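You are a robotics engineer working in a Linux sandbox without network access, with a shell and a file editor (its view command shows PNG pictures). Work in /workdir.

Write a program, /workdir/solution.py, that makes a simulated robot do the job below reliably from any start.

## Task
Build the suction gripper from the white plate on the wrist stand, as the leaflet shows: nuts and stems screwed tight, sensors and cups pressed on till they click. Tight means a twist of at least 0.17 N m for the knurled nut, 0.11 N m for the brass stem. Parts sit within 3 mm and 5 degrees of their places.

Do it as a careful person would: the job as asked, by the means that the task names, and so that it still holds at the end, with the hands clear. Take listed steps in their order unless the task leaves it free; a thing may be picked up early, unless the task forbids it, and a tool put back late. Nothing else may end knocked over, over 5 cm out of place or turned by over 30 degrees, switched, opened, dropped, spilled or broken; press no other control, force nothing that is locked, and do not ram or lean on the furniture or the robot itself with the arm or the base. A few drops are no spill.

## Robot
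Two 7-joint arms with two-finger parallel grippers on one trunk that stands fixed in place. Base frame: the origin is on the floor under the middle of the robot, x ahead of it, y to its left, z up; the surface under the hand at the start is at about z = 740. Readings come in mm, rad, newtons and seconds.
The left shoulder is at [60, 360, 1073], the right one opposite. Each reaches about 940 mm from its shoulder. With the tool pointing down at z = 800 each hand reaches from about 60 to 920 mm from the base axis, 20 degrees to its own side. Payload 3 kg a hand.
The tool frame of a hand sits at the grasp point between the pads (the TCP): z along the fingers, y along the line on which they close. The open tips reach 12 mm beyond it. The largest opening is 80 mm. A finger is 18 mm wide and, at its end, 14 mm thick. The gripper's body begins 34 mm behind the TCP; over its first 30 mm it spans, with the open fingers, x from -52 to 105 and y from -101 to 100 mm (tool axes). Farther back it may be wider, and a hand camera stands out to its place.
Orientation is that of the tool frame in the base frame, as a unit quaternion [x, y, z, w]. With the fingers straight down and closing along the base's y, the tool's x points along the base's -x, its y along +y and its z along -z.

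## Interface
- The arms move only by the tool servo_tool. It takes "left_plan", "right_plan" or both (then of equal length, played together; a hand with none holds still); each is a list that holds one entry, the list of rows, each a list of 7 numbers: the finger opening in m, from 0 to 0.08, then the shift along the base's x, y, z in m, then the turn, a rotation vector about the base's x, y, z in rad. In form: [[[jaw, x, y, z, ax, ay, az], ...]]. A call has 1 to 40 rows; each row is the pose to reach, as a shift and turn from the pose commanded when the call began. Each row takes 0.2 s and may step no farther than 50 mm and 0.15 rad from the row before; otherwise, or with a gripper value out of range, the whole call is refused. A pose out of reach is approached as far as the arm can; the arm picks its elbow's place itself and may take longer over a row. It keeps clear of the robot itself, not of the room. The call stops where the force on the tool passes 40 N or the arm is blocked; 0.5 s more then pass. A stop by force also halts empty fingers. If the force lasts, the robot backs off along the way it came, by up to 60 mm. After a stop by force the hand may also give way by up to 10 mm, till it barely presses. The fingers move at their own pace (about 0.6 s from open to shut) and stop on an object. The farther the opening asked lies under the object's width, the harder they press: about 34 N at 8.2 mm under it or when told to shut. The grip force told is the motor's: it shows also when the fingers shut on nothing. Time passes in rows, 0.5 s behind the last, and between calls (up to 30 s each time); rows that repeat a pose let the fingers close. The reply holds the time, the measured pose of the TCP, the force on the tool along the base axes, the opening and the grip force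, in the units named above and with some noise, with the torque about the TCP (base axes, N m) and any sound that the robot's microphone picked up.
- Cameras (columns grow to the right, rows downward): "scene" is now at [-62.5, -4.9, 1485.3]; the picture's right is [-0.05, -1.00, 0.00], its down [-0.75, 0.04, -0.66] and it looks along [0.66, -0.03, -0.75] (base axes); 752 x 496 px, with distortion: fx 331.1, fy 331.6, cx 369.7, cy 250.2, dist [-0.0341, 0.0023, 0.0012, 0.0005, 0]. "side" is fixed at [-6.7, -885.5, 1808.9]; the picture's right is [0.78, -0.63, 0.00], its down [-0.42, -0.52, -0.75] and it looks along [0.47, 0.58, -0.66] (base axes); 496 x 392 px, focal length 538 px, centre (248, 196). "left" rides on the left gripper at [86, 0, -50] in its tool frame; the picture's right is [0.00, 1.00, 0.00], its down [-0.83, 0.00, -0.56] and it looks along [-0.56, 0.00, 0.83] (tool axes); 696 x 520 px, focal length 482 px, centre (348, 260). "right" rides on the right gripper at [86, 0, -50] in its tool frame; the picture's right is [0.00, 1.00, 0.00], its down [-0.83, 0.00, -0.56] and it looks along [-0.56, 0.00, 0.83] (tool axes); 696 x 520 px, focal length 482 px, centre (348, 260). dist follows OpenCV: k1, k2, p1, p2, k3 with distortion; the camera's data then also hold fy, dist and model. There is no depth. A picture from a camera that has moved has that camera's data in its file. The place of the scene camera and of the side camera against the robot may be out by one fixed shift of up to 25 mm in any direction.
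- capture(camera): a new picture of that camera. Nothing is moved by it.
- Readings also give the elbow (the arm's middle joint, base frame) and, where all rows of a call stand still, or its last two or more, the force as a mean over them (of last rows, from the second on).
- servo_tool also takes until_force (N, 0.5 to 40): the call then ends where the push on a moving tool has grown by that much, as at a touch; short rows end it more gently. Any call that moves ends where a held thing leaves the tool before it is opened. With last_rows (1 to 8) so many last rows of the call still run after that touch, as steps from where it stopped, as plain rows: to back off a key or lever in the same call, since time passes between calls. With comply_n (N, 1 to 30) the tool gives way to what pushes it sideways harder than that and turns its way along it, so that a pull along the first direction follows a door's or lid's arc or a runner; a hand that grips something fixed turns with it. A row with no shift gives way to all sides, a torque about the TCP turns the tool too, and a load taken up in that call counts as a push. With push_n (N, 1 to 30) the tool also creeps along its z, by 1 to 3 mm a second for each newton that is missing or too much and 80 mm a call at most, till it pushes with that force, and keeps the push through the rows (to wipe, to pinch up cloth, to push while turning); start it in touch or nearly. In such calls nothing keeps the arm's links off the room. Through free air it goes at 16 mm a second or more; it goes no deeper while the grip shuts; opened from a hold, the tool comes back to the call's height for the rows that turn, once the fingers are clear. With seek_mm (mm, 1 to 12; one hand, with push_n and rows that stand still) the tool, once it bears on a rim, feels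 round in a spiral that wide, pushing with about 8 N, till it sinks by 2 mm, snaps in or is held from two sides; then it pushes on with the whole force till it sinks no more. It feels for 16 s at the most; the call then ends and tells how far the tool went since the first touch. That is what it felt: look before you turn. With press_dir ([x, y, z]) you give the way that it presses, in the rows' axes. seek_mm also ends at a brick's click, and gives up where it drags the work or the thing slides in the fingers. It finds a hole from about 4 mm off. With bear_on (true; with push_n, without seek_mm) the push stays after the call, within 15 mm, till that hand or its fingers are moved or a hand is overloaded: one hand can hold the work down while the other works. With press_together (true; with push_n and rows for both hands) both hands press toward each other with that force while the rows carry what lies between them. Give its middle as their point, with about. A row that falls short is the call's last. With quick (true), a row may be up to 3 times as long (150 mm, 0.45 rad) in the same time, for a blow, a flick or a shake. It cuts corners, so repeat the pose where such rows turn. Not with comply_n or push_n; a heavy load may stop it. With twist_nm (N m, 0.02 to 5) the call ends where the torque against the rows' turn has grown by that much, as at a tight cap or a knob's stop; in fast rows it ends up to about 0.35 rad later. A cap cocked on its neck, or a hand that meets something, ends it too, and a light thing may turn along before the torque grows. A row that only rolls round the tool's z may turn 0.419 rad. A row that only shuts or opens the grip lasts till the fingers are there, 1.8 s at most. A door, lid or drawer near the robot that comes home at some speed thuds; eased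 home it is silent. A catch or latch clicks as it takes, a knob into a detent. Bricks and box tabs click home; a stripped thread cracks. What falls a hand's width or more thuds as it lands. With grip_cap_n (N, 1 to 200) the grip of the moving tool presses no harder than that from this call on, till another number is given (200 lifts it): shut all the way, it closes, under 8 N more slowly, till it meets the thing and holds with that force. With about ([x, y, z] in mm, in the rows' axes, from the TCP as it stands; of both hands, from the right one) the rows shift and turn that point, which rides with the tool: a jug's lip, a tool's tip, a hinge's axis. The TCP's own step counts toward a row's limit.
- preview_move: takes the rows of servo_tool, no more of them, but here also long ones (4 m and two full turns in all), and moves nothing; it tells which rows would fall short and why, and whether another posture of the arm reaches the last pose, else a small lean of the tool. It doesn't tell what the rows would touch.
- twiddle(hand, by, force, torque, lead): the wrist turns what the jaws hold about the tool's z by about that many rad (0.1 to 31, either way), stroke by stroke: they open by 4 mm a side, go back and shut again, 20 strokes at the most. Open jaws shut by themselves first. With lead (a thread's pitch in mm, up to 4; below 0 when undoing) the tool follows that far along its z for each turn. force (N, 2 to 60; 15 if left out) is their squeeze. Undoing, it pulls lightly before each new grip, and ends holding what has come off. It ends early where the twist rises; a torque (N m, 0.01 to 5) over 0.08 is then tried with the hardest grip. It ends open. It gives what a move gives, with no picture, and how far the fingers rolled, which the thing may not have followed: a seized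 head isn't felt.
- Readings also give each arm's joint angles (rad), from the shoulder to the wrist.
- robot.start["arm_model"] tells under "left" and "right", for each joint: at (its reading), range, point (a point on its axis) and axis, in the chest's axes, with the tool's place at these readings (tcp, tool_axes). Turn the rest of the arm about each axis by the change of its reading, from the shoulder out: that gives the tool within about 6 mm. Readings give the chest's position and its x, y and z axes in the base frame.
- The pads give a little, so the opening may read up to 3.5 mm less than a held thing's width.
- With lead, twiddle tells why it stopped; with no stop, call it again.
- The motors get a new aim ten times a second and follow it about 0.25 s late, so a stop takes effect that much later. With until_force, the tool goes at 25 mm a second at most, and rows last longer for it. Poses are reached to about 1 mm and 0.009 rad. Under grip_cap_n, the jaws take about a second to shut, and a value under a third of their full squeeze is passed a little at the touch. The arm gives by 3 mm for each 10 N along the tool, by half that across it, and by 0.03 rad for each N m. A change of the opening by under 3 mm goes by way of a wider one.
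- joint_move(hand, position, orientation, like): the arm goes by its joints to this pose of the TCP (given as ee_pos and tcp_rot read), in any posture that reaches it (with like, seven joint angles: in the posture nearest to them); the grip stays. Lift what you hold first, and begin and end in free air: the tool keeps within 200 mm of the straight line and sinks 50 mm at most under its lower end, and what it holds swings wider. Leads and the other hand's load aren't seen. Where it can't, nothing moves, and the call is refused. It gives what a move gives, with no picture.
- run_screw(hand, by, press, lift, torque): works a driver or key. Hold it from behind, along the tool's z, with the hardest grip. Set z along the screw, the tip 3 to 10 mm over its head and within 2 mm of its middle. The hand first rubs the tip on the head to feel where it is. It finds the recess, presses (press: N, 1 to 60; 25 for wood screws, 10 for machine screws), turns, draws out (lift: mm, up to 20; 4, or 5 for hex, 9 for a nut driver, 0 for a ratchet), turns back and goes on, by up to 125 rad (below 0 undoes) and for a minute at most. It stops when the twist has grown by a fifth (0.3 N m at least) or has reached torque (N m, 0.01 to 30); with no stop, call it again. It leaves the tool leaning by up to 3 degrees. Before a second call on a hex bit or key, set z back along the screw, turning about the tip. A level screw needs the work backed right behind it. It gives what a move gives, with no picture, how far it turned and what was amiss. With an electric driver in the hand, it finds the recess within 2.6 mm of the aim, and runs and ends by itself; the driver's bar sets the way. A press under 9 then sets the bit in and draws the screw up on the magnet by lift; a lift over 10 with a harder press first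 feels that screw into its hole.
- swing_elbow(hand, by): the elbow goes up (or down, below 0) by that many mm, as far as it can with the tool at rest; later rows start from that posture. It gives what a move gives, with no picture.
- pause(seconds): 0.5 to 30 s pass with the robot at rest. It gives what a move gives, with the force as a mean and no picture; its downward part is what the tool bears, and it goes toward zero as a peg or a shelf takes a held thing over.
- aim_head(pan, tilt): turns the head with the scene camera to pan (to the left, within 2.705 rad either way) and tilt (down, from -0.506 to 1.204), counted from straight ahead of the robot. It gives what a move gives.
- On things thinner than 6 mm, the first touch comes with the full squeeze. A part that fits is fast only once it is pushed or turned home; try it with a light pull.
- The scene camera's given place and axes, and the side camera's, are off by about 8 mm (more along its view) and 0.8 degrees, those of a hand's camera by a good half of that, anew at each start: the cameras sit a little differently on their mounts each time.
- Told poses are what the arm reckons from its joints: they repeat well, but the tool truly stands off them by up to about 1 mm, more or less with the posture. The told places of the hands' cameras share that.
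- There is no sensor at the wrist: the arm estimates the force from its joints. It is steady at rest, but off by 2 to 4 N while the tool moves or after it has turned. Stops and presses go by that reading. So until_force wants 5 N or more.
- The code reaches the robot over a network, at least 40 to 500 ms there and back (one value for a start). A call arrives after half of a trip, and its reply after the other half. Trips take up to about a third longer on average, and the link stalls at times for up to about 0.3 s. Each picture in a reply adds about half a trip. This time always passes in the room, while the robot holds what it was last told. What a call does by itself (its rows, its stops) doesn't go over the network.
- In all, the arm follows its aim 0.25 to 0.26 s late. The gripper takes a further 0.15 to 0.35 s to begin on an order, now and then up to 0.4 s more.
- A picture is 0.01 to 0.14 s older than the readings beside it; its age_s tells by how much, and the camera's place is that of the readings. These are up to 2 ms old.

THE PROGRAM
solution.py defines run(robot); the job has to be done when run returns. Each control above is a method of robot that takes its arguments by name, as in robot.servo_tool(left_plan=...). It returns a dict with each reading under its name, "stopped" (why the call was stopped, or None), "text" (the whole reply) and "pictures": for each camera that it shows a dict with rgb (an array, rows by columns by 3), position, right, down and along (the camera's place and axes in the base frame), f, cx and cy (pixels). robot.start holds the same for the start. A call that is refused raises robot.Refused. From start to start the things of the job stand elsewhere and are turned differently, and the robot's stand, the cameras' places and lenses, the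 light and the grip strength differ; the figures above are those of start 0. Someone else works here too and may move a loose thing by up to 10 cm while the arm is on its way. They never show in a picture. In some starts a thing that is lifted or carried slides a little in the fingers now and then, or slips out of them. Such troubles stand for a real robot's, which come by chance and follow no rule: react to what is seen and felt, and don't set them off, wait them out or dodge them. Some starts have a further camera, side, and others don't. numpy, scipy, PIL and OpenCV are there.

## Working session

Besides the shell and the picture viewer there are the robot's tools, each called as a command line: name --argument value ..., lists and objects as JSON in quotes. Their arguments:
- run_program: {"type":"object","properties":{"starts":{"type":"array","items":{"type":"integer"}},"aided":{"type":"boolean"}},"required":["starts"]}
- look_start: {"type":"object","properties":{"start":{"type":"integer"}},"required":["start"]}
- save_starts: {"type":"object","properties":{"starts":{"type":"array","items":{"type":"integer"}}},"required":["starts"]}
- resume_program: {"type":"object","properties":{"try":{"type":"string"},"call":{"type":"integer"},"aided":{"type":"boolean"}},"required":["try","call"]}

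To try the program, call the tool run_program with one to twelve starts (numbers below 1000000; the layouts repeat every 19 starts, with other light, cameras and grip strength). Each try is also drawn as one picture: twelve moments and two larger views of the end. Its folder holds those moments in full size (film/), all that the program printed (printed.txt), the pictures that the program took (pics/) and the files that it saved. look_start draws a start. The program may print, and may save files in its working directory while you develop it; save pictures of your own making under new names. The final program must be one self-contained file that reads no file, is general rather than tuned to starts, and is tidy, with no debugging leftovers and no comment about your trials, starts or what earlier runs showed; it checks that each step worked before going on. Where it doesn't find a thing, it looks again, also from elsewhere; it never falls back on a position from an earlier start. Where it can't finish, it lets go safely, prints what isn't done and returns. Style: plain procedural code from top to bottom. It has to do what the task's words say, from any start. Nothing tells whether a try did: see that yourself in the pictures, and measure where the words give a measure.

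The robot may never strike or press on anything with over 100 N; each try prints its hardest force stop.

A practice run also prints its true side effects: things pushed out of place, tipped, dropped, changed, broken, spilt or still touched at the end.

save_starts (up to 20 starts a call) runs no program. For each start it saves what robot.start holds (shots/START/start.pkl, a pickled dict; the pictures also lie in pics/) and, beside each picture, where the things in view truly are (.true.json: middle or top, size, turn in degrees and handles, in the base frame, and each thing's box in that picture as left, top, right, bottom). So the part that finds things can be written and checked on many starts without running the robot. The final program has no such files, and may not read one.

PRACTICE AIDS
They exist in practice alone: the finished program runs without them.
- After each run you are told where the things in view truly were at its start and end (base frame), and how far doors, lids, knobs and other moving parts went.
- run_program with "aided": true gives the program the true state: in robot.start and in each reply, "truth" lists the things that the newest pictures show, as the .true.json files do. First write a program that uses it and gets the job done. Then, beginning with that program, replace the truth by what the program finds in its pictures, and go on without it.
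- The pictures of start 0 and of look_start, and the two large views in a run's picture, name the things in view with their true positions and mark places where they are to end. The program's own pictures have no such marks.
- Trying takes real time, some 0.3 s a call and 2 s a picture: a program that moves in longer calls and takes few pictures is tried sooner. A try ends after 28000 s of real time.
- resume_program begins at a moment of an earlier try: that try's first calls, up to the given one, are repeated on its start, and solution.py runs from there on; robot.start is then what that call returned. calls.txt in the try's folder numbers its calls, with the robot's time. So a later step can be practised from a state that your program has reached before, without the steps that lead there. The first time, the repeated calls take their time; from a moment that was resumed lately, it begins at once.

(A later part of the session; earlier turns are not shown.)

View /tmp/a.png

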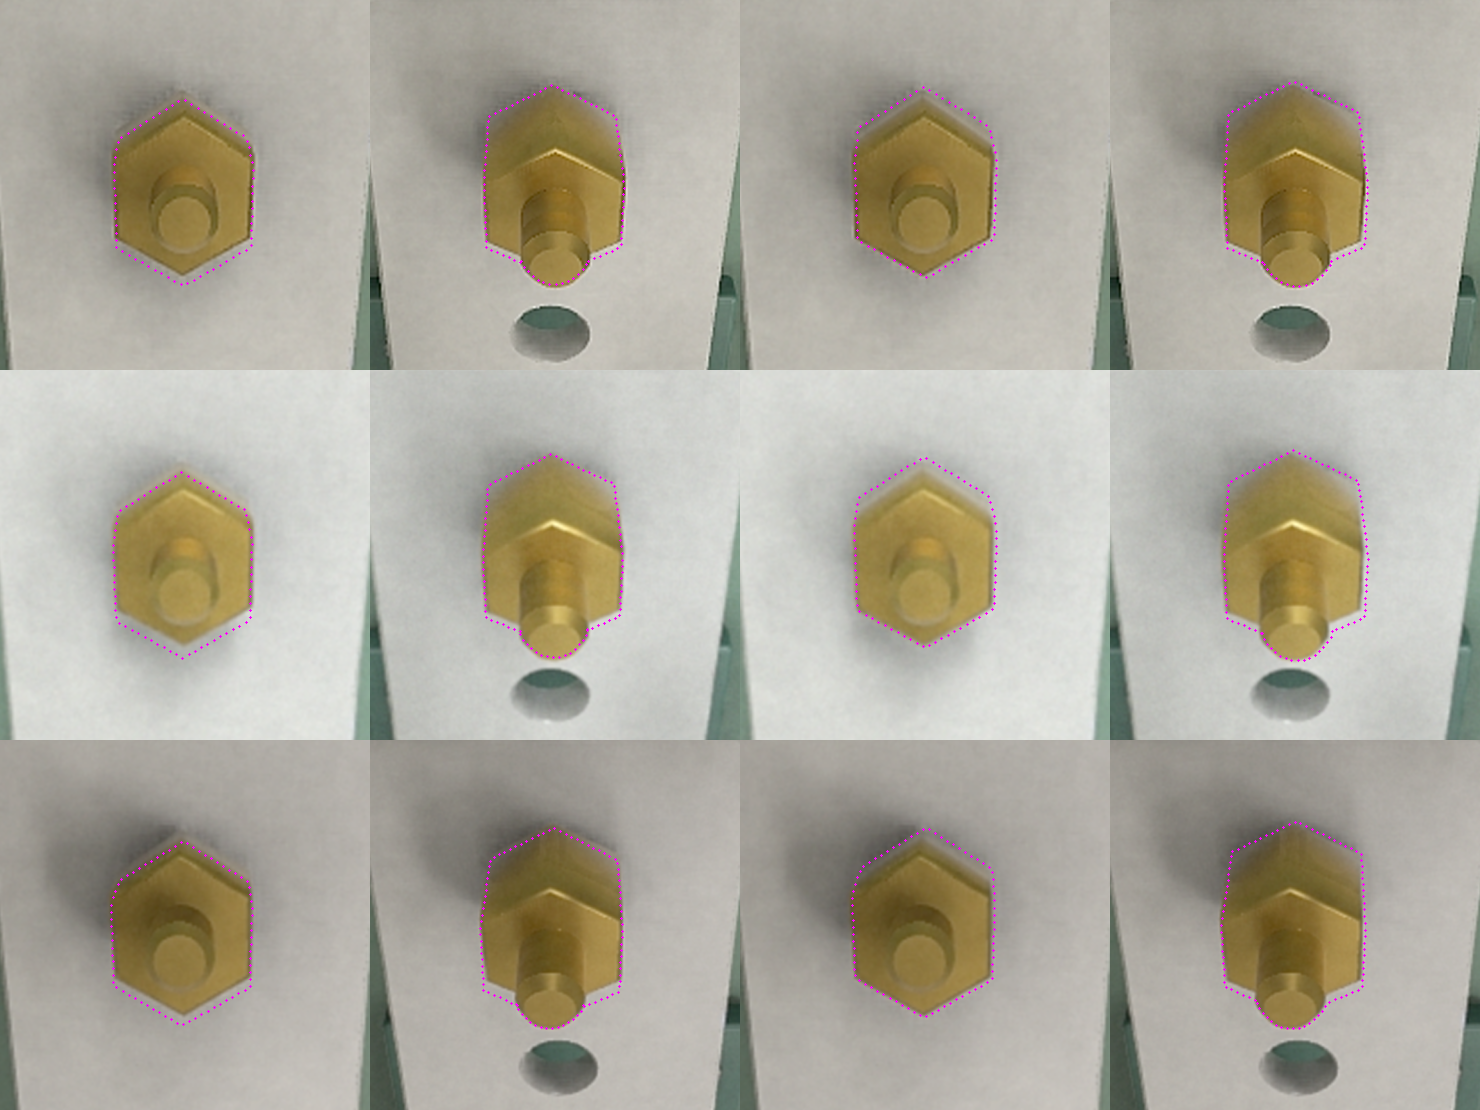

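```bash
cd /workdir/dev; ls; wc -l src/*; cat src/1_*.py src/2_*.py
```

```text
allmock.sh
build.py
col.py
devhooks.py
ed.py
geo1.py
geo2.py
lib0.py
map.py
mock.py
off.py
show.py
src
t1.py
t10.py
t11.py
t12.py
t13.py
t14.py
t2.py
t3.py
t4.py
t5.py
t6.py
t7.py
t8.py
t9.py
tr.sh
v0.py
x_tight.py
  153 src/1_head.py
  207 src/2_pictures.py
  169 src/3_finding.py
  227 src/4_motion.py
  106 src/5_stock.py
  273 src/6_handling.py
  223 src/7_fitting.py
 1358 total
"""Builds the suction gripper on the wrist stand in the leaflet's order: spacer, plate, nuts, stems, sensors, cups.

Lengths are in mm and angles in rad, in the base frame. A thing is a dict with its kind, the place "p" of the middle
of its foot and its axes "R". A hand's pose is (x, y, z, yaw, pitch): the fingers always close along a level line,
yaw is counted on without wrapping, and a pitch above 0 leans the hand over to the side of its camera.
"""
import cv2
import numpy as np
from scipy.ndimage import map_coordinates
from scipy.optimize import least_squares
from scipy.spatial import ConvexHull
from scipy.spatial.transform import Rotation

TABLE = 740.0
SIDE = {"left": 1, "right": -1}
UP = np.array([0.0, 0.0, 1.0])
CAMERA_IN_TOOL = np.array([86.0, 0.0, -50.0])
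CAMERA_AXES_IN_TOOL = np.array([[0, 1, 0], [-0.8269, 0, -0.5623], [-0.5623, 0, 0.8269]])

# All that is known of the robot and the bench; run() fills it in.
cell = {}


class Setback(Exception):
    """A step did not work out; the bench is looked over and the step is tried again."""


# ---------------------------------------------------------------------------------------------------------------------
# The shapes of the things, each a list of convex pieces in the thing's own frame
# ---------------------------------------------------------------------------------------------------------------------

def lathe(*profile, sides=32, x=0.0, y=0.0):
    """The corners of a round piece with the given (radius, height) profile."""
    angles = np.arange(sides) * 2 * np.pi / sides
    return np.array([[x + r * np.cos(a), y + r * np.sin(a), z] for r, z in profile for a in angles])


def slab(length, width, *heights):
    return np.array([[i * length / 2, j * width / 2, z] for i in (-1, 1) for j in (-1, 1) for z in heights])


STUDS = (-26, 26)
FLANGE_TOP, STUD_TOP = 50.0, 88.0
SHAPES = {
    "stand": [slab(140, 100, 0, 10), lathe((27, 10), (27, 38)), lathe((40, 38), (40, FLANGE_TOP))]
             + [lathe((3.9, FLANGE_TOP), (3.9, STUD_TOP - 1), (3, STUD_TOP), x=x) for x in STUDS],
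    "leaflet": [np.vstack([slab(420, 193, 0), slab(420, 4, 265)])],
    "holder": [slab(160, 104, 0, 17)],
    "rest": [slab(200, 12, 0, 4)] + [slab(12, 70, 0, 12) + [x, 0, 0] for x in (-104, 104)],
    "spacer": [np.vstack([slab(90, 48, 1.5, 16.5), slab(87.5, 45.5, 0, 18)])],
    "plate": [slab(380, 56, 0, 8)],
    "nut": [lathe((11.2, 0), (12, 1), (12, 13), (11.2, 14))],
    "stem": [lathe((4.2, 0), (4.9, 1), (4.9, 7)), lathe((10.9, 7), (10.9, 24), sides=6),
             lathe((4.5, 24), (4.5, 32), (3.3, 34))],
    "sensor": [lathe((5.2, 0), (6, 1), (6, 10.5)), lathe((8, 10.5), (8, 34)), lathe((7.5, 34), (7.5, 44), (6.7, 45))],
    "cup": [lathe((10.5, 0), (10.5, 12)), lathe((10.5, 12), (17.5, 16), (17.5, 18), (11, 22)),
            lathe((11, 22), (19, 29), (19, 30))],
}
HOLES = {
    "spacer": [lathe((4.8, 18), x=x) for x in STUDS],
    "plate": [lathe((r, 8), x=side * x) for x, r in ((26, 4.75), (85, 5.65), (125, 6.65), (165, 5.65))
              for side in (-1, 1)],
}
SCREWS = [lathe((6, 10), (5.3, 16), x=x, y=y) for x in (-56, 56) for y in (-36, 36)]
# What marks an empty seat, in the frame of the part that is to sit there: the stud or the hole's rim.
SEAT_MARKS = {"nut": [([lathe((3.9, 1), (3.9, 11), (3, 12))], "rgb")], "stem": [([lathe((5.65, 7))], "dark")],
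              "sensor": [([lathe((6.65, 10.5))], "dark")]}
COLOUR = {"leaflet": "not green", "spacer": "blue", "nut": "black", "stem": "brass", "sensor": "orange", "cup": "black"}
# Where along the plate the small parts go.
SEATS = {"nut": STUDS, "stem": (-165, -85, 85, 165), "sensor": (-125, 125), "cup": (-165, -85, 85, 165)}
STEPS = [("spacer", 0), ("plate", 0)] + [(kind, offset) for kind in SEATS for offset in SEATS[kind]]
# For each part: the height over its foot at which it is held and its width there; then the height over the bench of
# its foot when it is home, and how far over that it meets its seat and has entered it.
GRIP_HEIGHT = {"spacer": 15, "plate": 9, "nut": 15, "stem": 22, "sensor": 32, "cup": 25}
LYING_GRIP = {"nut": 7, "stem": 17, "sensor": 33, "cup": 23}
WIDTH = {"spacer": 48, "plate": 56, "nut": 24, "stem": 21, "sensor": 16, "cup": 37}
HOME = {"spacer": 50, "plate": 68, "nut": 76, "stem": 69, "sensor": 65.5, "cup": 93}
MEETS = {"spacer": 38, "plate": 20, "nut": 12, "stem": 7, "sensor": 10.5, "cup": 10}
ENTERED = {"spacer": 2, "plate": 2, "nut": 10, "stem": 5.3, "sensor": 9.3, "cup": 8.5}
# The twist in N m that counts as tight, and the turns that it takes at least to get there.
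TIGHT = {"nut": 0.17, "stem": 0.11}
TURNS = {"nut": 6.0, "stem": 2.5}
LEAD = 1.25
# The ways in which a small part can rest: the tilt of its axis and the height of its foot.
RESTS = {"nut": [(0, 0), (np.pi / 2, 11.5)], "stem": [(0, 0), (np.pi / 2, 9.5)], "sensor": [(0, 0), (np.pi / 2, 8)],
         "cup": [(0, 0), (np.pi, 30), (1.45, 15.3), (1.16, 9.6)]}


def turned(yaw, tilt=0.0):
    """Axes that are tilted about y and then turned about z."""
    c, s, ct, st = np.cos(yaw), np.sin(yaw), np.cos(tilt), np.sin(tilt)
    return np.array([[c * ct, -s, c * st], [s * ct, c, s * st], [-st, 0, ct]])


def make(kind, place, axes):
    return {"kind": kind, "p": np.array(place, float), "R": axes, "fitted": False}


def placed(thing, points):
    return np.asarray(points, float) @ thing["R"].T + thing["p"]


def seen_from(frame, thing):
    """The thing in the frame's own axes."""
    return dict(thing, p=(thing["p"] - frame["p"]) @ frame["R"], R=frame["R"].T @ thing["R"])


def carried_by(frame, thing):
    return dict(thing, p=placed(frame, thing["p"]), R=frame["R"] @ thing["R"])


def heading(thing):
    return np.arctan2(-thing["R"][0, 1], thing["R"][1, 1])


def tilt_of(thing):
    return np.arccos(np.clip(thing["R"][2, 2], -1, 1))


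def height_of(kind):
    return SHAPES[kind][-1][:, 2].max()


def middle(thing):
    return placed(thing, UP * height_of(thing["kind"]) / 2)


def things_of(*kinds):
    return [thing for thing in cell["things"] if thing["kind"] in kinds]


def loose(*kinds):
    return [thing for thing in things_of(*kinds) if not thing["fitted"]]


def others(thing):
    return [other for other in cell["things"] if other is not thing]


def the(kind):
    if not things_of(kind):
        raise Setback(f"the {kind} is not to be seen")
    return things_of(kind)[0]


def wrapped(angle, period=2 * np.pi):
    return (angle + period / 2) % period - period / 2


def span(vector):
    return np.linalg.norm(vector, axis=-1)


# ---------------------------------------------------------------------------------------------------------------------
# Pictures
# ---------------------------------------------------------------------------------------------------------------------

def ramp(values, none, full):
    return np.clip((values - none) / (full - none), 0, 1)


def make_view(hand, picture):
    """A hand camera's picture with its geometry and one map for each colour, judged against the bench's green."""
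    rgb = picture["rgb"].astype(np.float32)
    if hand not in cell["tint"]:
        green = (rgb[..., 1] > 1.1 * rgb[..., 0]) & (rgb[..., 1] > rgb[..., 2])
        if green.mean() < 0.05:
            raise Setback("the bench is not to be seen")
        cell["tint"][hand] = np.median(rgb[green], axis=0)
    rgb /= cell["tint"][hand]
    smooth = cv2.GaussianBlur(rgb, (0, 0), 0.9) + 0.02
    light = smooth[..., 1]
    red, blue = smooth[..., 0] / light, smooth[..., 2] / light
    warm = ramp(blue, 0.85, 0.6) * ramp(light, 0.1, 0.2)
    plain = ramp(red, 1.08, 1.22) * ramp(blue, 0.85, 1.0)
    green = ramp(red, 1.22, 1.08) * ramp(blue, 0.65, 0.85) * ramp(blue, 1.5, 1.25) * ramp(light, 0.15, 0.3)
    left, _, right = np.linalg.svd(np.array([picture["right"], picture["down"], picture["along"]], float))
    return mounted({
        "hand": hand, "told_eye": np.array(picture["position"], float), "told_axes": left @ right,
        "f": picture["f"], "centre": np.array([picture["cx"], picture["cy"]]) - 0.5,
        "rgb": cv2.GaussianBlur(rgb, (0, 0), 0.6), "light": light, "dark": -light,
        "green": green, "not green": 1 - green,
        "grey": plain * ramp(light, 0.4, 0.6),
        "black": np.maximum(plain * ramp(light, 0.85, 0.65), ramp(light, 0.48, 0.3) * (1 - warm)),
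        "brass": warm * ramp(red, 2.15, 1.9),
        "orange": ramp(red, 1.6, 2.1) * ramp(blue, 1.0, 0.8),
        "blue": ramp(blue / red, 1.4, 2.0),
    }, cell["mount"][hand])


def mounted(view, mount):
    """The view with its camera shifted and turned on the mount; "floor" is the row where the fingers begin."""
    view = dict(view, eye=view["told_eye"] + mount[:3] @ view["told_axes"],
                axes=Rotation.from_rotvec(mount[3:]).as_matrix() @ view["told_axes"])
    tips = view["told_eye"] + ([9, 0, 12] - CAMERA_IN_TOOL) @ CAMERA_AXES_IN_TOOL.T @ view["told_axes"]
    view["floor"] = min(project(view, tips)[1] - (8 if mount.any() else 50), len(view["light"]) - 2)
    return view


def project(view, points):
    local = (points - view["eye"]) @ view["axes"].T
    return local[..., :2] / np.maximum(local[..., 2:], 5) * view["f"] + view["centre"]


def on_level(view, pixels, z):
    """Where the rays through the pixels meet the height z."""
    rays = (np.asarray(pixels) - view["centre"]) / view["f"] @ view["axes"][:2] + view["axes"][2]
    return view["eye"] + rays * (z - view["eye"][2]) / np.minimum(rays[..., 2:], -0.01)


def pixels_per_mm(view, point):
    return view["f"] / max((point - view["eye"]) @ view["axes"][2], 5)


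def in_sight(view, pixels):
    return ((pixels > 2) & (pixels < [view["light"].shape[1] - 3, view["floor"]])).all(axis=-1)


def sample(image, pixels):
    if image.ndim == 3:
        return np.stack([sample(image[..., i], pixels) for i in range(3)], axis=-1)
    return map_coordinates(image, [pixels[..., 1], pixels[..., 0]], order=1, mode="nearest")


def hull(view, corners):
    """The corners on a convex piece's outline, in order, and their pixels."""
    pixels = project(view, corners)
    order = cv2.convexHull(pixels.astype(np.float32), returnPoints=False).ravel()
    return corners[order], pixels[order]


def within(polygon, pixels):
    sides = np.roll(polygon, -1, axis=0) - polygon
    offsets = pixels[:, None] - polygon
    return (sides[:, 0] * offsets[..., 1] >= sides[:, 1] * offsets[..., 0]).all(axis=1)


def outline(view, thing, pieces):
    """Points on the visible outline of the thing's pieces, in its own frame, with the picture's outward normals."""
    hulls = [hull(view, placed(thing, piece)) for piece in pieces]
    points, normals = [], []
    for corners, polygon in hulls:
        sides = np.roll(polygon, -1, axis=0) - polygon
        ends = np.cumsum(span(sides))
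        count = int(np.clip(ends[-1] / 3, 16, 90))
        along = (np.arange(count) + 0.5) * ends[-1] / count
        side = np.searchsorted(ends, along)
        share = ((ends[side] - along) / span(sides[side]))[:, None]
        point = share * corners[side] + (1 - share) * np.roll(corners, -1, axis=0)[side]
        normal = sides[side, ::-1] * [1, -1] / span(sides[side])[:, None]
        outside = project(view, point) + normal
        seen = in_sight(view, outside)
        for cover in (other for _, other in hulls if other is not polygon):
            seen &= ~within(cover, outside)
        points.append((point[seen] - thing["p"]) @ thing["R"])
        normals.append(normal[seen])
    return np.vstack(points), np.vstack(normals)


def edge_offsets(image, pixels, normals, reach):
    """How far along each normal the strongest edge lies, and its strength; a colour map has to fall outward."""
    steps = np.linspace(-reach, reach, 2 * int(reach * 2) + 3)
    line = pixels[:, None] + normals[:, None] * steps[:, None]
    fall = sample(image, line - 0.8 * normals[:, None]) - sample(image, line + 0.8 * normals[:, None])
    fall = span(fall) if image.ndim == 3 else fall
    best = (fall * (1 - 0.4 * (steps / reach) ** 2)).argmax(axis=1)
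    strength = fall[np.arange(len(best)), best]
    weights = np.maximum(fall - 0.6 * strength[:, None], 0) * (abs(steps - steps[best, None]) < 1.5) + 1e-9
    return weights @ steps / weights.sum(axis=1), strength


def fit(views, thing, features, slack, reaches, frame=np.eye(3)):
    """Shifts and turns a thing till its outlines lie on the pictures' edges.

    features: (pieces, name of the image) pairs. slack: the likely shift along and turn about each axis of the frame.
    reaches: how far to search in each round. Returns the moved thing and the share of the outline that met an edge.
    """
    thing, moved, share = dict(thing), np.zeros(6), 0.0
    prior = np.diag(1 / np.maximum(slack, 1e-6) ** 2)
    for reach in reaches:
        pivot, slopes, offsets, strengths, widths = middle(thing), [], [], [], []
        for view in views:
            for pieces, image in features:
                local, normals = outline(view, thing, pieces)
                if len(local) == 0:
                    continue
                points = placed(thing, local)
                pixels = project(view, points)
                width = max(reach * pixels_per_mm(view, points.mean(axis=0)), 1.5)
                offset, strength = edge_offsets(view[image], pixels, normals, width)
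                slope = np.stack([((project(view, points + 0.1 * axis) - pixels) * normals).sum(axis=1) / 0.1
                                  for axis in np.eye(3)], axis=1)
                slopes.append(np.hstack([slope @ frame, np.cross(points - pivot, slope) @ frame]))
                offsets.append(offset)
                strengths.append(ramp(strength, 0.04, 0.15))
                widths.append(np.full(len(offset), width))
        if not slopes:
            return thing, 0.0
        slopes, offsets, strengths, widths = map(np.concatenate, (slopes, offsets, strengths, widths))
        step = np.zeros(6)
        for scale in (1.0, 0.5, 0.3, 0.2, 0.2):
            weights = 0.3 * strengths / (1 + ((offsets - slopes @ step) / np.maximum(scale * widths, 0.6)) ** 2)
            step = np.linalg.solve(slopes.T * weights @ slopes + prior, slopes.T * weights @ offsets - prior @ moved)
        moved += step
        turn = Rotation.from_rotvec(frame @ step[3:]).as_matrix()
        thing.update(p=pivot + frame @ step[:3] + turn @ (thing["p"] - pivot), R=turn @ thing["R"])
        share = np.mean((abs(offsets - slopes @ step) < np.maximum(1.2, 0.45 * widths / max(reach, 1))) & (strengths > 0.3))
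    return thing, share


def silhouette(view, thing, pieces, corner=(0, 0), size=None):
    mask = np.zeros(view["light"].shape if size is None else size[::-1], np.uint8)
    for piece in pieces:
        cv2.fillConvexPoly(mask, np.round((hull(view, placed(thing, piece))[1] - corner) * 8).astype(np.int32), 1,
                           shift=3)
    return mask


def grown(mask, pixels):
    return cv2.dilate(mask, cv2.getStructuringElement(cv2.MORPH_ELLIPSE, (2 * int(pixels) + 1,) * 2))


def shown(kind, fitted=False):
    """The pieces of a thing that can be seen; the foot of a fitted stem or sensor is sunk in the plate."""
    return SHAPES[kind][1:] if fitted and kind in ("stem", "sensor") else SHAPES[kind]


def coloured(kind, tilt=0.0, fitted=False):
    """A thing's pieces with the colours that they show; a sensor's body mostly mirrors the green bench."""
    if kind == "sensor":
        body = [piece * [0.85, 0.85, 1] for piece in SHAPES[kind][:2]]
        return [(SHAPES[kind][2:], "orange")] + ([(body, "grey")] if tilt > 1 else [])
    return [(SHAPES[kind][2:3] if kind == "stand" else shown(kind, fitted), COLOUR.get(kind, "grey"))]


def contrast(view, thing, pieces, colour):
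    """The share of a colour inside the pieces' silhouette less that just outside; None if they are out of sight."""
    pixels = project(view, placed(thing, np.vstack(pieces)))
    if not in_sight(view, pixels).all():
        return None
    rim = max(2.5 * pixels_per_mm(view, thing["p"]), 2)
    low, high = np.maximum(pixels.min(axis=0) - rim - 1, 0).astype(int), (pixels.max(axis=0) + rim + 2).astype(int)
    patch = view[colour][low[1]:high[1], low[0]:high[0]]
    inside = silhouette(view, thing, pieces, low, patch.shape[::-1])
    around = grown(inside, rim) > inside
    if colour == "orange" and (view["eye"] - placed(thing, 34 * UP)) @ thing["R"][:, 2] < 0:
        inside &= 1 - silhouette(view, thing, SHAPES["sensor"][:2], low, patch.shape[::-1])
    return patch[inside > 0].mean() - patch[around].mean() if inside.any() else None


def likeness(views, thing):
    """How well a thing matches the better half of the views that show its place, from 0 to 1."""
    means = []
    for pieces, colour in coloured(thing["kind"], tilt_of(thing), thing["fitted"]):
        scores = [contrast(view, thing, pieces, colour) for view in views]
        scores = sorted((score for score in scores if score is not None), reverse=True)
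        means.append(np.mean(scores[:len(scores) // 2 + 1]) if scores else 0.0)
    return np.mean(means)
```

```bash
cd /workdir/dev; cat src/3_*.py src/4_*.py
```

```text
# ---------------------------------------------------------------------------------------------------------------------
# Finding the things
# ---------------------------------------------------------------------------------------------------------------------

# Charts are level maps of the bench, with x along their columns and y along their rows.
CHART_CORNER, CHART_SIZE, CHART_STEP = np.array([250.0, -800.0]), (450, 800), 2.0


def on_chart(points):
    return (np.asarray(points)[..., :2] - CHART_CORNER) / CHART_STEP


def chart(views, colour, z):
    """A colour at the height z, as the mean over the views that show each place."""
    total, count = np.zeros((2, *CHART_SIZE[::-1]), np.float32)
    for view in views:
        lens = np.array([[view["f"], 0, view["centre"][0]], [0, view["f"], view["centre"][1]], [0, 0, 1]])
        level = np.column_stack([np.eye(3, 2) * CHART_STEP, np.append(CHART_CORNER, z) - view["eye"]])
        image = view[colour][:int(view["floor"])]
        for layer, source in ((total, image), (count, np.ones_like(image))):
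            layer += cv2.warpPerspective(source, lens @ view["axes"] @ level, CHART_SIZE,
                                         flags=cv2.INTER_LINEAR | cv2.WARP_INVERSE_MAP)
    return total / np.maximum(count, 1)


def footprint(thing, pieces):
    mask = np.zeros(CHART_SIZE[::-1], np.uint8)
    for piece in pieces:
        corners = np.round(on_chart(placed(thing, piece)) * 8).astype(np.int32)
        cv2.fillConvexPoly(mask, cv2.convexHull(corners), 1, shift=3)
    return mask


def find_bench(views):
    green = cv2.erode((chart(views, "green", TABLE) > 0.6).astype(np.uint8), np.ones((5, 5)))
    patches = cv2.findContours(green, cv2.RETR_EXTERNAL, cv2.CHAIN_APPROX_SIMPLE)[0]
    if not patches:
        raise Setback("the bench is not to be seen")
    return cv2.fillConvexPoly(np.zeros_like(green), cv2.convexHull(max(patches, key=cv2.contourArea)), 1)


def matches(image, pieces, hidden, yaw):
    """For each place on a chart, the colour inside the pieces' footprint less that around it, where not hidden."""
    centre, half = np.array(CHART_SIZE) // 2, int(span(np.vstack(pieces)[:, :2]).max() / CHART_STEP) + 8
    model = make("model", [*(CHART_CORNER + centre * CHART_STEP), 0], turned(yaw))
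    window = np.s_[centre[1] - half:centre[1] + half + 1, centre[0] - half:centre[0] + half + 1]
    inside = footprint(model, pieces)[window]
    around = grown(inside, 5) > footprint(model, pieces + hidden)[window]
    return cv2.filter2D(image, -1, inside / inside.sum() - around / around.sum(), borderType=cv2.BORDER_CONSTANT)


def features_of(thing):
    """The outlines by which a thing is placed finely."""
    kind = thing["kind"]
    if kind == "stand":
        return [([lathe((40, FLANGE_TOP - 0.5))], "rgb"), (SHAPES[kind][3:], "rgb"), (SHAPES[kind][:3], "rgb"),
                (SCREWS, "grey")]
    edges = (HOLES[kind], "dark") if kind in HOLES else (shown(kind, thing["fitted"]), "rgb")
    return coloured(kind, tilt_of(thing), thing["fitted"]) + [edges]


def find_large(views, kind, support=TABLE):
    """The best match for a large thing, or None. Of the leaflet, only the strip at its front edge is charted truly."""
    pieces, colour = coloured(kind)[0]
    pieces, hidden = ([slab(420, 50, 0) + [0, 71.5, 0]], pieces) if kind == "leaflet" else (pieces, [])
    image = chart(views, colour, support + pieces[0][:, 2].max()) * cell["bench"]
    for other in things_of("plate", "holder", "stand") if kind != "spacer" else []:
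        image *= 1 - footprint(other, SHAPES[other["kind"]])
    yaws = np.radians(np.arange(0, 180, 3))
    peaks = [cv2.minMaxLoc(matches(image, pieces, hidden, yaw)) for yaw in (yaws[:1] if kind == "stand" else yaws)]
    best = np.argmax([peak[1] for peak in peaks])
    _, score, _, (column, row) = peaks[best]
    if score < 0.45:
        return None
    if kind == "stand":
        image = cv2.getRectSubPix(chart(views, "grey", support + 13), (101, 101), (column, row))
        best = np.argmax([matches(image, SCREWS, [], yaw)[48:53, 48:53].max() for yaw in yaws])
    thing = make(kind, [*(CHART_CORNER + np.array([column, row]) * CHART_STEP), support], turned(yaws[best]))
    return dict(fit(views, thing, features_of(thing), [10, 10, 0, 0, 0, 0.1], (8, 4, 3))[0], score=score)


def solve_mount(views, plate):
    """The camera's true seat on the hand, from views of the plate; also the error that is left, in pixels."""
    holes = np.array([rim.mean(axis=0) for rim in HOLES["plate"]])
    sightings = []
    for view in views:
        rough = fit([view], plate, coloured("plate"), [10, 10, 5, 0.01, 0.01, 0.03], (18, 10, 4))[0]
        dark = (view["light"] < 0.6 * np.median(view["light"][silhouette(view, rough, SHAPES["plate"]) > 0]))
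        _, _, stats, blobs = cv2.connectedComponentsWithStats(dark.astype(np.uint8))
        for hole, rim in zip(holes, HOLES["plate"]):
            place = placed(rough, hole)
            spots = on_level(view, blobs, place[2])
            areas = stats[:, 4] / pixels_per_mm(view, place) ** 2
            spots = spots[(span(spots - place) < 16) & (areas > 35) & (areas < 260)]
            if len(spots) == 1 and in_sight(view, project(view, spots[0] + 1.3 * (rim - hole))).all():
                seen, share = fit([view], dict(rough, p=rough["p"] + spots[0] - place), [([rim], "dark")],
                                  [3, 3, 0, 0, 0, 0], (1.5, 1))
                if share > 0.6:
                    sightings.append((view, hole, project(view, placed(seen, hole))))
    if len({id(view) for view, _, _ in sightings}) < len(views) or len(sightings) < 3 * len(views):
        return np.zeros(6), np.inf

    def errors(guess):
        shifted = make("plate", plate["p"] + [*guess[6:8], 0], turned(heading(plate) + guess[8]))
        return np.concatenate([project(mounted(view, guess[:6]), placed(shifted, hole)) - pixel
                               for view, hole, pixel in sightings] + [guess[:3] / 15, guess[3:6] / 0.02])

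    result = least_squares(errors, np.zeros(9), x_scale=[1, 1, 1, 0.005, 0.005, 0.005, 1, 1, 0.005], loss="soft_l1")
    return result.x[:6], np.sqrt(np.mean(result.fun[:-6] ** 2))


def supports(place):
    """The heights of what a part could rest on at this place."""
    heights = [TABLE]
    for thing in things_of("stand", "holder", "plate", "spacer"):
        piece = SHAPES[thing["kind"]][0]
        if (abs((place - thing["p"]) @ thing["R"])[:2] < piece.max(axis=0)[:2]).all():
            heights.append(thing["p"][2] + piece[:, 2].max())
    return heights


def settled(views, thing, reaches, give=0.0):
    """A small part fitted to the views as it rests, with its score; give is the slack of its height."""
    turning = 0.3 if thing["kind"] == "stem" or abs(thing["R"][2, 2]) < 0.9 else 0
    thing, share = fit(views, thing, features_of(thing), [5, 5, give, 0, 0, turning], reaches)
    return dict(thing, score=(2 * likeness(views, thing) + share) / 3 - 0.05 * (tilt_of(thing) > 0.5))


def explain(views, view, pixel, kinds):
    """The small part that best accounts for a patch of colour, or None."""
    levels = {level for z in (0, 25, 50, 75, 100) for level in supports(on_level(view, pixel, TABLE + z))}
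    guesses = []
    for kind in kinds:
        centre = np.vstack(coloured(kind)[0][0]).mean(axis=0)
        for (tilt, foot), level in ((rest, level) for rest in RESTS[kind] for level in levels):
            for yaw in np.arange(0, 6.28, np.pi / 12) if np.sin(tilt) > 0.1 else (0, 0.5) if kind == "stem" else (0,):
                lift = turned(yaw, tilt) @ centre
                guess = make(kind, on_level(view, pixel, level + foot + lift[2]) - lift, turned(yaw, tilt))
                if level in supports(middle(guess)):
                    guesses.append((likeness(views, guess), guess))
    guesses.sort(key=lambda pair: -pair[0])
    fitted = [settled(views, guess, (4, 2, 1.5)) for score, guess in guesses[:12]
              if score > max(0.25, guesses[0][0] - 0.15)]
    return max((thing for thing in fitted if thing["score"] > 0.4), key=lambda thing: thing["score"], default=None)


def find_small(views, kinds):
    """Adds the small parts of these kinds that the views show and that are not known yet."""
    patches = []
    for view, colour in ((view, colour) for view in views for colour in sorted({COLOUR[kind] for kind in kinds})):
        scale = pixels_per_mm(view, on_level(view, view["centre"], TABLE))
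        mask = cv2.morphologyEx((view[colour][:int(view["floor"])] > 0.5).astype(np.uint8), cv2.MORPH_CLOSE,
                                np.ones((int(2 * scale) | 1,) * 2))
        mask = grown(1 - grown(1 - mask, 2.5 * scale), 2.5 * scale)
        _, _, stats, centres = cv2.connectedComponentsWithStats(mask)
        for area, pixel in zip(stats[1:, 4], centres[1:]):
            place = on_level(view, pixel, TABLE + 15)
            if area > (200 if colour == "black" else 70) * pixels_per_mm(view, place) ** 2 \
                    and sample(cell["bench"], on_chart(place[None]))[0]:
                patches.append((span(pixel - view["centre"] + [0, 80]), view, colour, pixel))
    for _, view, colour, pixel in sorted(patches, key=lambda patch: patch[0]):
        known = [thing for thing in cell["things"] if COLOUR.get(thing["kind"]) == colour] + things_of("leaflet")
        if not any(within(hull(view, placed(thing, np.vstack(SHAPES[thing["kind"]])))[1], pixel[None])
                   for thing in known):
            part = explain(views, view, pixel, [kind for kind in SEATS if COLOUR[kind] == colour])
            if part and all(span(middle(part) - middle(thing)) > 14 for thing in known):
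                cell["things"].append(part)


# ---------------------------------------------------------------------------------------------------------------------
# Room and reach
# ---------------------------------------------------------------------------------------------------------------------

def skin(pieces, step):
    """Points all over the pieces' faces, about a step apart."""
    points = []
    for corners in (piece[face] for piece in pieces for face in ConvexHull(piece).simplices):
        count = int(span(corners - np.roll(corners, 1, axis=0)).max() / step) + 1
        points += [np.array([i, j, count - i - j]) @ corners / count
                   for i in range(count + 1) for j in range(count + 1 - i)]
    points = np.array(points)
    points = points[np.argsort(-span(points))]
    return points[np.unique(np.round(points / step), axis=0, return_index=True)[1]]


SKIN = {kind: skin(pieces, {"leaflet": 14, "holder": 8, "plate": 7}.get(kind, 5)) for kind, pieces in SHAPES.items()}
# Boxes in the tool frame round the gripper's body, the block on its back, the camera with its arm, and the wrist.
# They reach far back, so a pose that is clear can also be left along the fingers.
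HAND_BOXES = [[(low, -half_width, -290), (high, half_width, front)] for low, high, half_width, front in (
    (-25, 25, 101, -34), (-52, 0, 21, -35), (68, 96, 21, -40), (0, 109, 21, -54), (-33, 33, 101, -65),
    (-54, 54, 101, -95))]


def obstacles(things, near=None):
    points = np.vstack([np.zeros(3)] + [placed(thing, SKIN[thing["kind"]]) for thing in things])
    return points if near is None else points[span(points - near[:3]) < 330]


def tool_at(pose):
    return make("tool", pose[:3], turned(pose[3], np.pi - pose[4]))


def backed(pose, distance, aside=0.0):
    """The pose drawn back along the fingers and shifted away from the camera's side."""
    return np.append(placed(tool_at(pose), [-aside, 0, -distance]), pose[3:])


def raised(pose, height):
    return pose + [0, 0, height, 0, 0]


def clearance(pose, opening, points, load=None):
    """The gap between the hand with its load and the points; 0 where the hand would touch the bench."""
    pad, tip, root = opening / 2 + np.array([0, 14, 27])
    boxes = [[(-9, -tip, -8), (9, -pad, 12)], [(-9, pad, -8), (9, tip, 12)], [(-12, -root, -34), (12, root, -8)],
             *HAND_BOXES]
    frame = tool_at(pose)
    if pose[2] + (np.array(boxes) * frame["R"][2]).min(axis=1).sum(axis=1).min() < TABLE + 1.5:
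        return 0.0
    if load:
        corners = placed(load, SKIN[load["kind"]])
        boxes.append([corners.min(axis=0), corners.max(axis=0)])
    local = (points - frame["p"]) @ frame["R"]
    return min(span(local - np.clip(local, low, high)).min(initial=99) for low, high in boxes)


def shoulder(hand):
    return np.add(cell["robot"].start["chest position"], cell["arms"][hand]["point"][0])


def bearing(hand, place):
    way = place[:3] - shoulder(hand)
    return np.arctan2(way[1], way[0])


def winding(hand, pose):
    """About how far the last joint stands from the middle of its range."""
    return pose[3] - bearing(hand, pose) - SIDE[hand] * np.mean(cell["arms"][hand]["range"][6])


def strain(hand, pose):
    """A rough cost for coming near the arm's limits at this pose; inf beyond them."""
    fingers = tool_at(pose)["R"][:, 2]
    flange = pose[:3] - 207 * fingers - shoulder(hand)
    stretch = np.hypot(flange @ fingers, span(np.cross(flange, fingers)) - 88)
    outward = fingers @ turned(bearing(hand, pose))[:, 0]
    if not 230 < stretch < 705 or abs(winding(hand, pose)) > 2.72 or outward > 0.15 + stretch / 900:
        return np.inf
    return max(stretch - 640, 0) / 6 + 8 * max(abs(winding(hand, pose)) - 1.9, 0) + 10 * max(outward - 0.2, 0)


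# ---------------------------------------------------------------------------------------------------------------------
# Moving the arms
# ---------------------------------------------------------------------------------------------------------------------

def reading(hand, name):
    return np.array(cell["reply"][f"{hand}_{name}"], float)


def tool_of(hand):
    return make("tool", reading(hand, "ee_pos"), Rotation.from_quat(reading(hand, "tcp_rot")).as_matrix())


def pose_of(hand):
    aim = cell["aim"][hand]
    rough = bearing(hand, aim["p"]) + SIDE[hand] * reading(hand, "joint angles")[6]
    return np.append(aim["p"], [rough + wrapped(heading(aim) - rough), np.arctan2(-aim["R"][2, 0], -aim["R"][2, 2])])


def rows_to(hand, poses):
    aim = cell["aim"][hand]
    return [np.append(pose[:3] - aim["p"], Rotation.from_matrix(tool_at(pose)["R"] @ aim["R"].T).as_rotvec())
            for pose in poses]


def as_plan(hand, rows):
    return {f"{hand}_plan": [[[cell["jaw"][hand] / 1000] + (np.array(row) / [1000, 1000, 1000, 1, 1, 1]).tolist()
                              for row in rows]]}


def send(hand, rows, **options):
    """Plays rows of shifts and turns, and keeps track of the commanded pose from which the next ones count."""
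    cell["reply"] = cell["robot"].servo_tool(**as_plan(hand, rows), **options)
    cell["heard"] += " ".join(line for line in cell["reply"]["text"].splitlines() if line.startswith("heard"))
    aim, now = cell["aim"][hand], tool_of(hand)
    shift = aim["p"] + rows[-1][:3] - now["p"]
    turn = (Rotation.from_rotvec(rows[-1][3:]) * Rotation.from_matrix(aim["R"] @ now["R"].T)).as_rotvec()
    trust = 0.7 if span(shift) < 1.8 and span(turn) < 0.02 and not cell["reply"]["stopped"] else 0.0
    cell["aim"][hand] = make("tool", now["p"] + trust * shift, Rotation.from_rotvec(trust * turn).as_matrix() @ now["R"])
    trace("send", hand, len(rows), options, now["p"], "off", shift, round(span(turn), 3), "F", reading(hand, "wrist_force"), "Tz", reading(hand, "ft_torque")[2], "open", reading(hand, "opening"), reading(hand, "grasp_force"), extra())  # DEV
    if cell["load"] and hand == cell["hand"] and reading(hand, "opening") < 4:
        kind, cell["load"] = cell["load"]["kind"], None
        raise Setback(f"the {kind} has slipped out of the fingers")
    if not {"until_force", "push_n", "twist_nm"} & set(options):
        if cell["reply"]["stopped"]:
            raise Setback(f"the {hand} arm was stopped: {cell['reply']['stopped']}")
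        if span(shift) > 6 or span(turn) > 0.06:
            raise Setback(f"the {hand} arm fell short")


def between(corners, shift, turn):
    """Poses along the lines between the corners, no more than a shift and a turn apart; each corner comes twice."""
    poses = []
    for start, end in zip(corners, corners[1:]):
        count = np.ceil(max(span((end - start)[:3]) / shift, span((end - start)[3:]) / turn) - 0.01)
        if count > 0:
            poses += list(np.linspace(start, end, int(count) + 1)[1:]) + [end]
    return poses or [corners[-1]]


def move(hand, *corners, pace=45, **options):
    poses = between([pose_of(hand), *corners], pace, 0.135)
    while poses:
        turns = np.cumsum(span(np.diff(np.array([pose_of(hand)] + poses)[:, 3:], axis=0)))
        count = min(np.searchsorted(turns, 3.0), 40)
        send(hand, rows_to(hand, poses[:count]), **options)
        poses = [] if cell["reply"]["stopped"] else poses[count:]


def set_jaw(hand, opening, rows=1, **options):
    cell["jaw"][hand] = float(opening)
    send(hand, np.zeros((rows, 6)), **options)


def roll(hand, angle, step=0.41, **options):
    """Turns the upright hand clockwise as seen from above, sinking as a thread would."""
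    angles = np.linspace(0, angle, int(abs(angle) / step) + 2)[1:]
    send(hand, np.outer(angles, [0, 0, -LEAD / (2 * np.pi), 0, 0, -1]), **options)


def route(start, goal, opening, things, load=None):
    """The corners of the lowest way up, across and down that keeps well clear of the things."""
    points = obstacles(things)
    for z in np.arange(max(start[2], goal[2]), 1200, 20):
        ends = [raised(start, z - start[2]), raised(goal, z - goal[2])]
        if all(clearance(pose, opening, points, load) > 16 for pose in between(ends, 20, 0.12)):
            return ends + [goal]
    raise Setback("there is no clear way")


def can_reach(hand, *corners):
    rows = rows_to(hand, between([pose_of(hand), *corners], 400, 0.9))
    try:
        text = cell["robot"].preview_move(**as_plan(hand, rows))["text"]  # DEV
        trace("preview", hand, corners[-1], len(rows), text[:300])  # DEV
        return "every row is in reach" in text  # DEV
        return "every row is in reach" in cell["robot"].preview_move(**as_plan(hand, rows))["text"]
    except cell["robot"].Refused:
        trace("preview refused", sys.exc_info()[1])  # DEV
        return False


def park(hand):
    goal = np.array([380.0, 560 * SIDE[hand], TABLE + 300, 0, 0])
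    if span(pose_of(hand) - goal) > 10:
        move(hand, *route(pose_of(hand), goal, cell["jaw"][hand], cell["things"]))


def work_with(hand):
    """Gets the other arm out of the way."""
    park("left" if hand == "right" else "right")
    cell["hand"] = hand


def travel(hand, goal):
    work_with(hand)
    move(hand, *route(pose_of(hand), goal, max(cell["jaw"][hand], reading(hand, "opening")), cell["things"],
                      cell["load"]))


def look(hand):
    """A view from the hand's camera, whose told place is brought in line with the told pose of the tool."""
    picture = cell["robot"].capture(camera=hand)["pictures"][hand]
    offsets = cell["offsets"][hand]
    offsets.append(picture["position"] - placed(tool_of(hand), CAMERA_IN_TOOL))
    return make_view(hand, dict(picture, position=picture["position"] - np.median(offsets[-5:], axis=0)))


def look_from(hand, pose):
    travel(hand, pose)
    return look(hand)


def look_closely(hand, pose, above=0.0):
    """Two views, a steep and a slanting one, of the place where the fingers would be at this pose."""
    points, views = obstacles(cell["things"]), []
    work_with(hand)
    for distance, aside in ((110, 40), (50, 0)):
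        spots = [backed(pose, distance + above + more, shift) for more in range(0, 200, 15) for shift in (aside, 0)]
        spots = (spot for spot in spots
                 if strain(hand, spot) < np.inf and clearance(spot, cell["jaw"][hand], points) > 17
                 and (strain(hand, spot) == 0 or can_reach(hand, *route(pose_of(hand), spot, 80, cell["things"]))))
        views.append(look_from(hand, next(spots, backed(pose, distance + above))))
    return views
```

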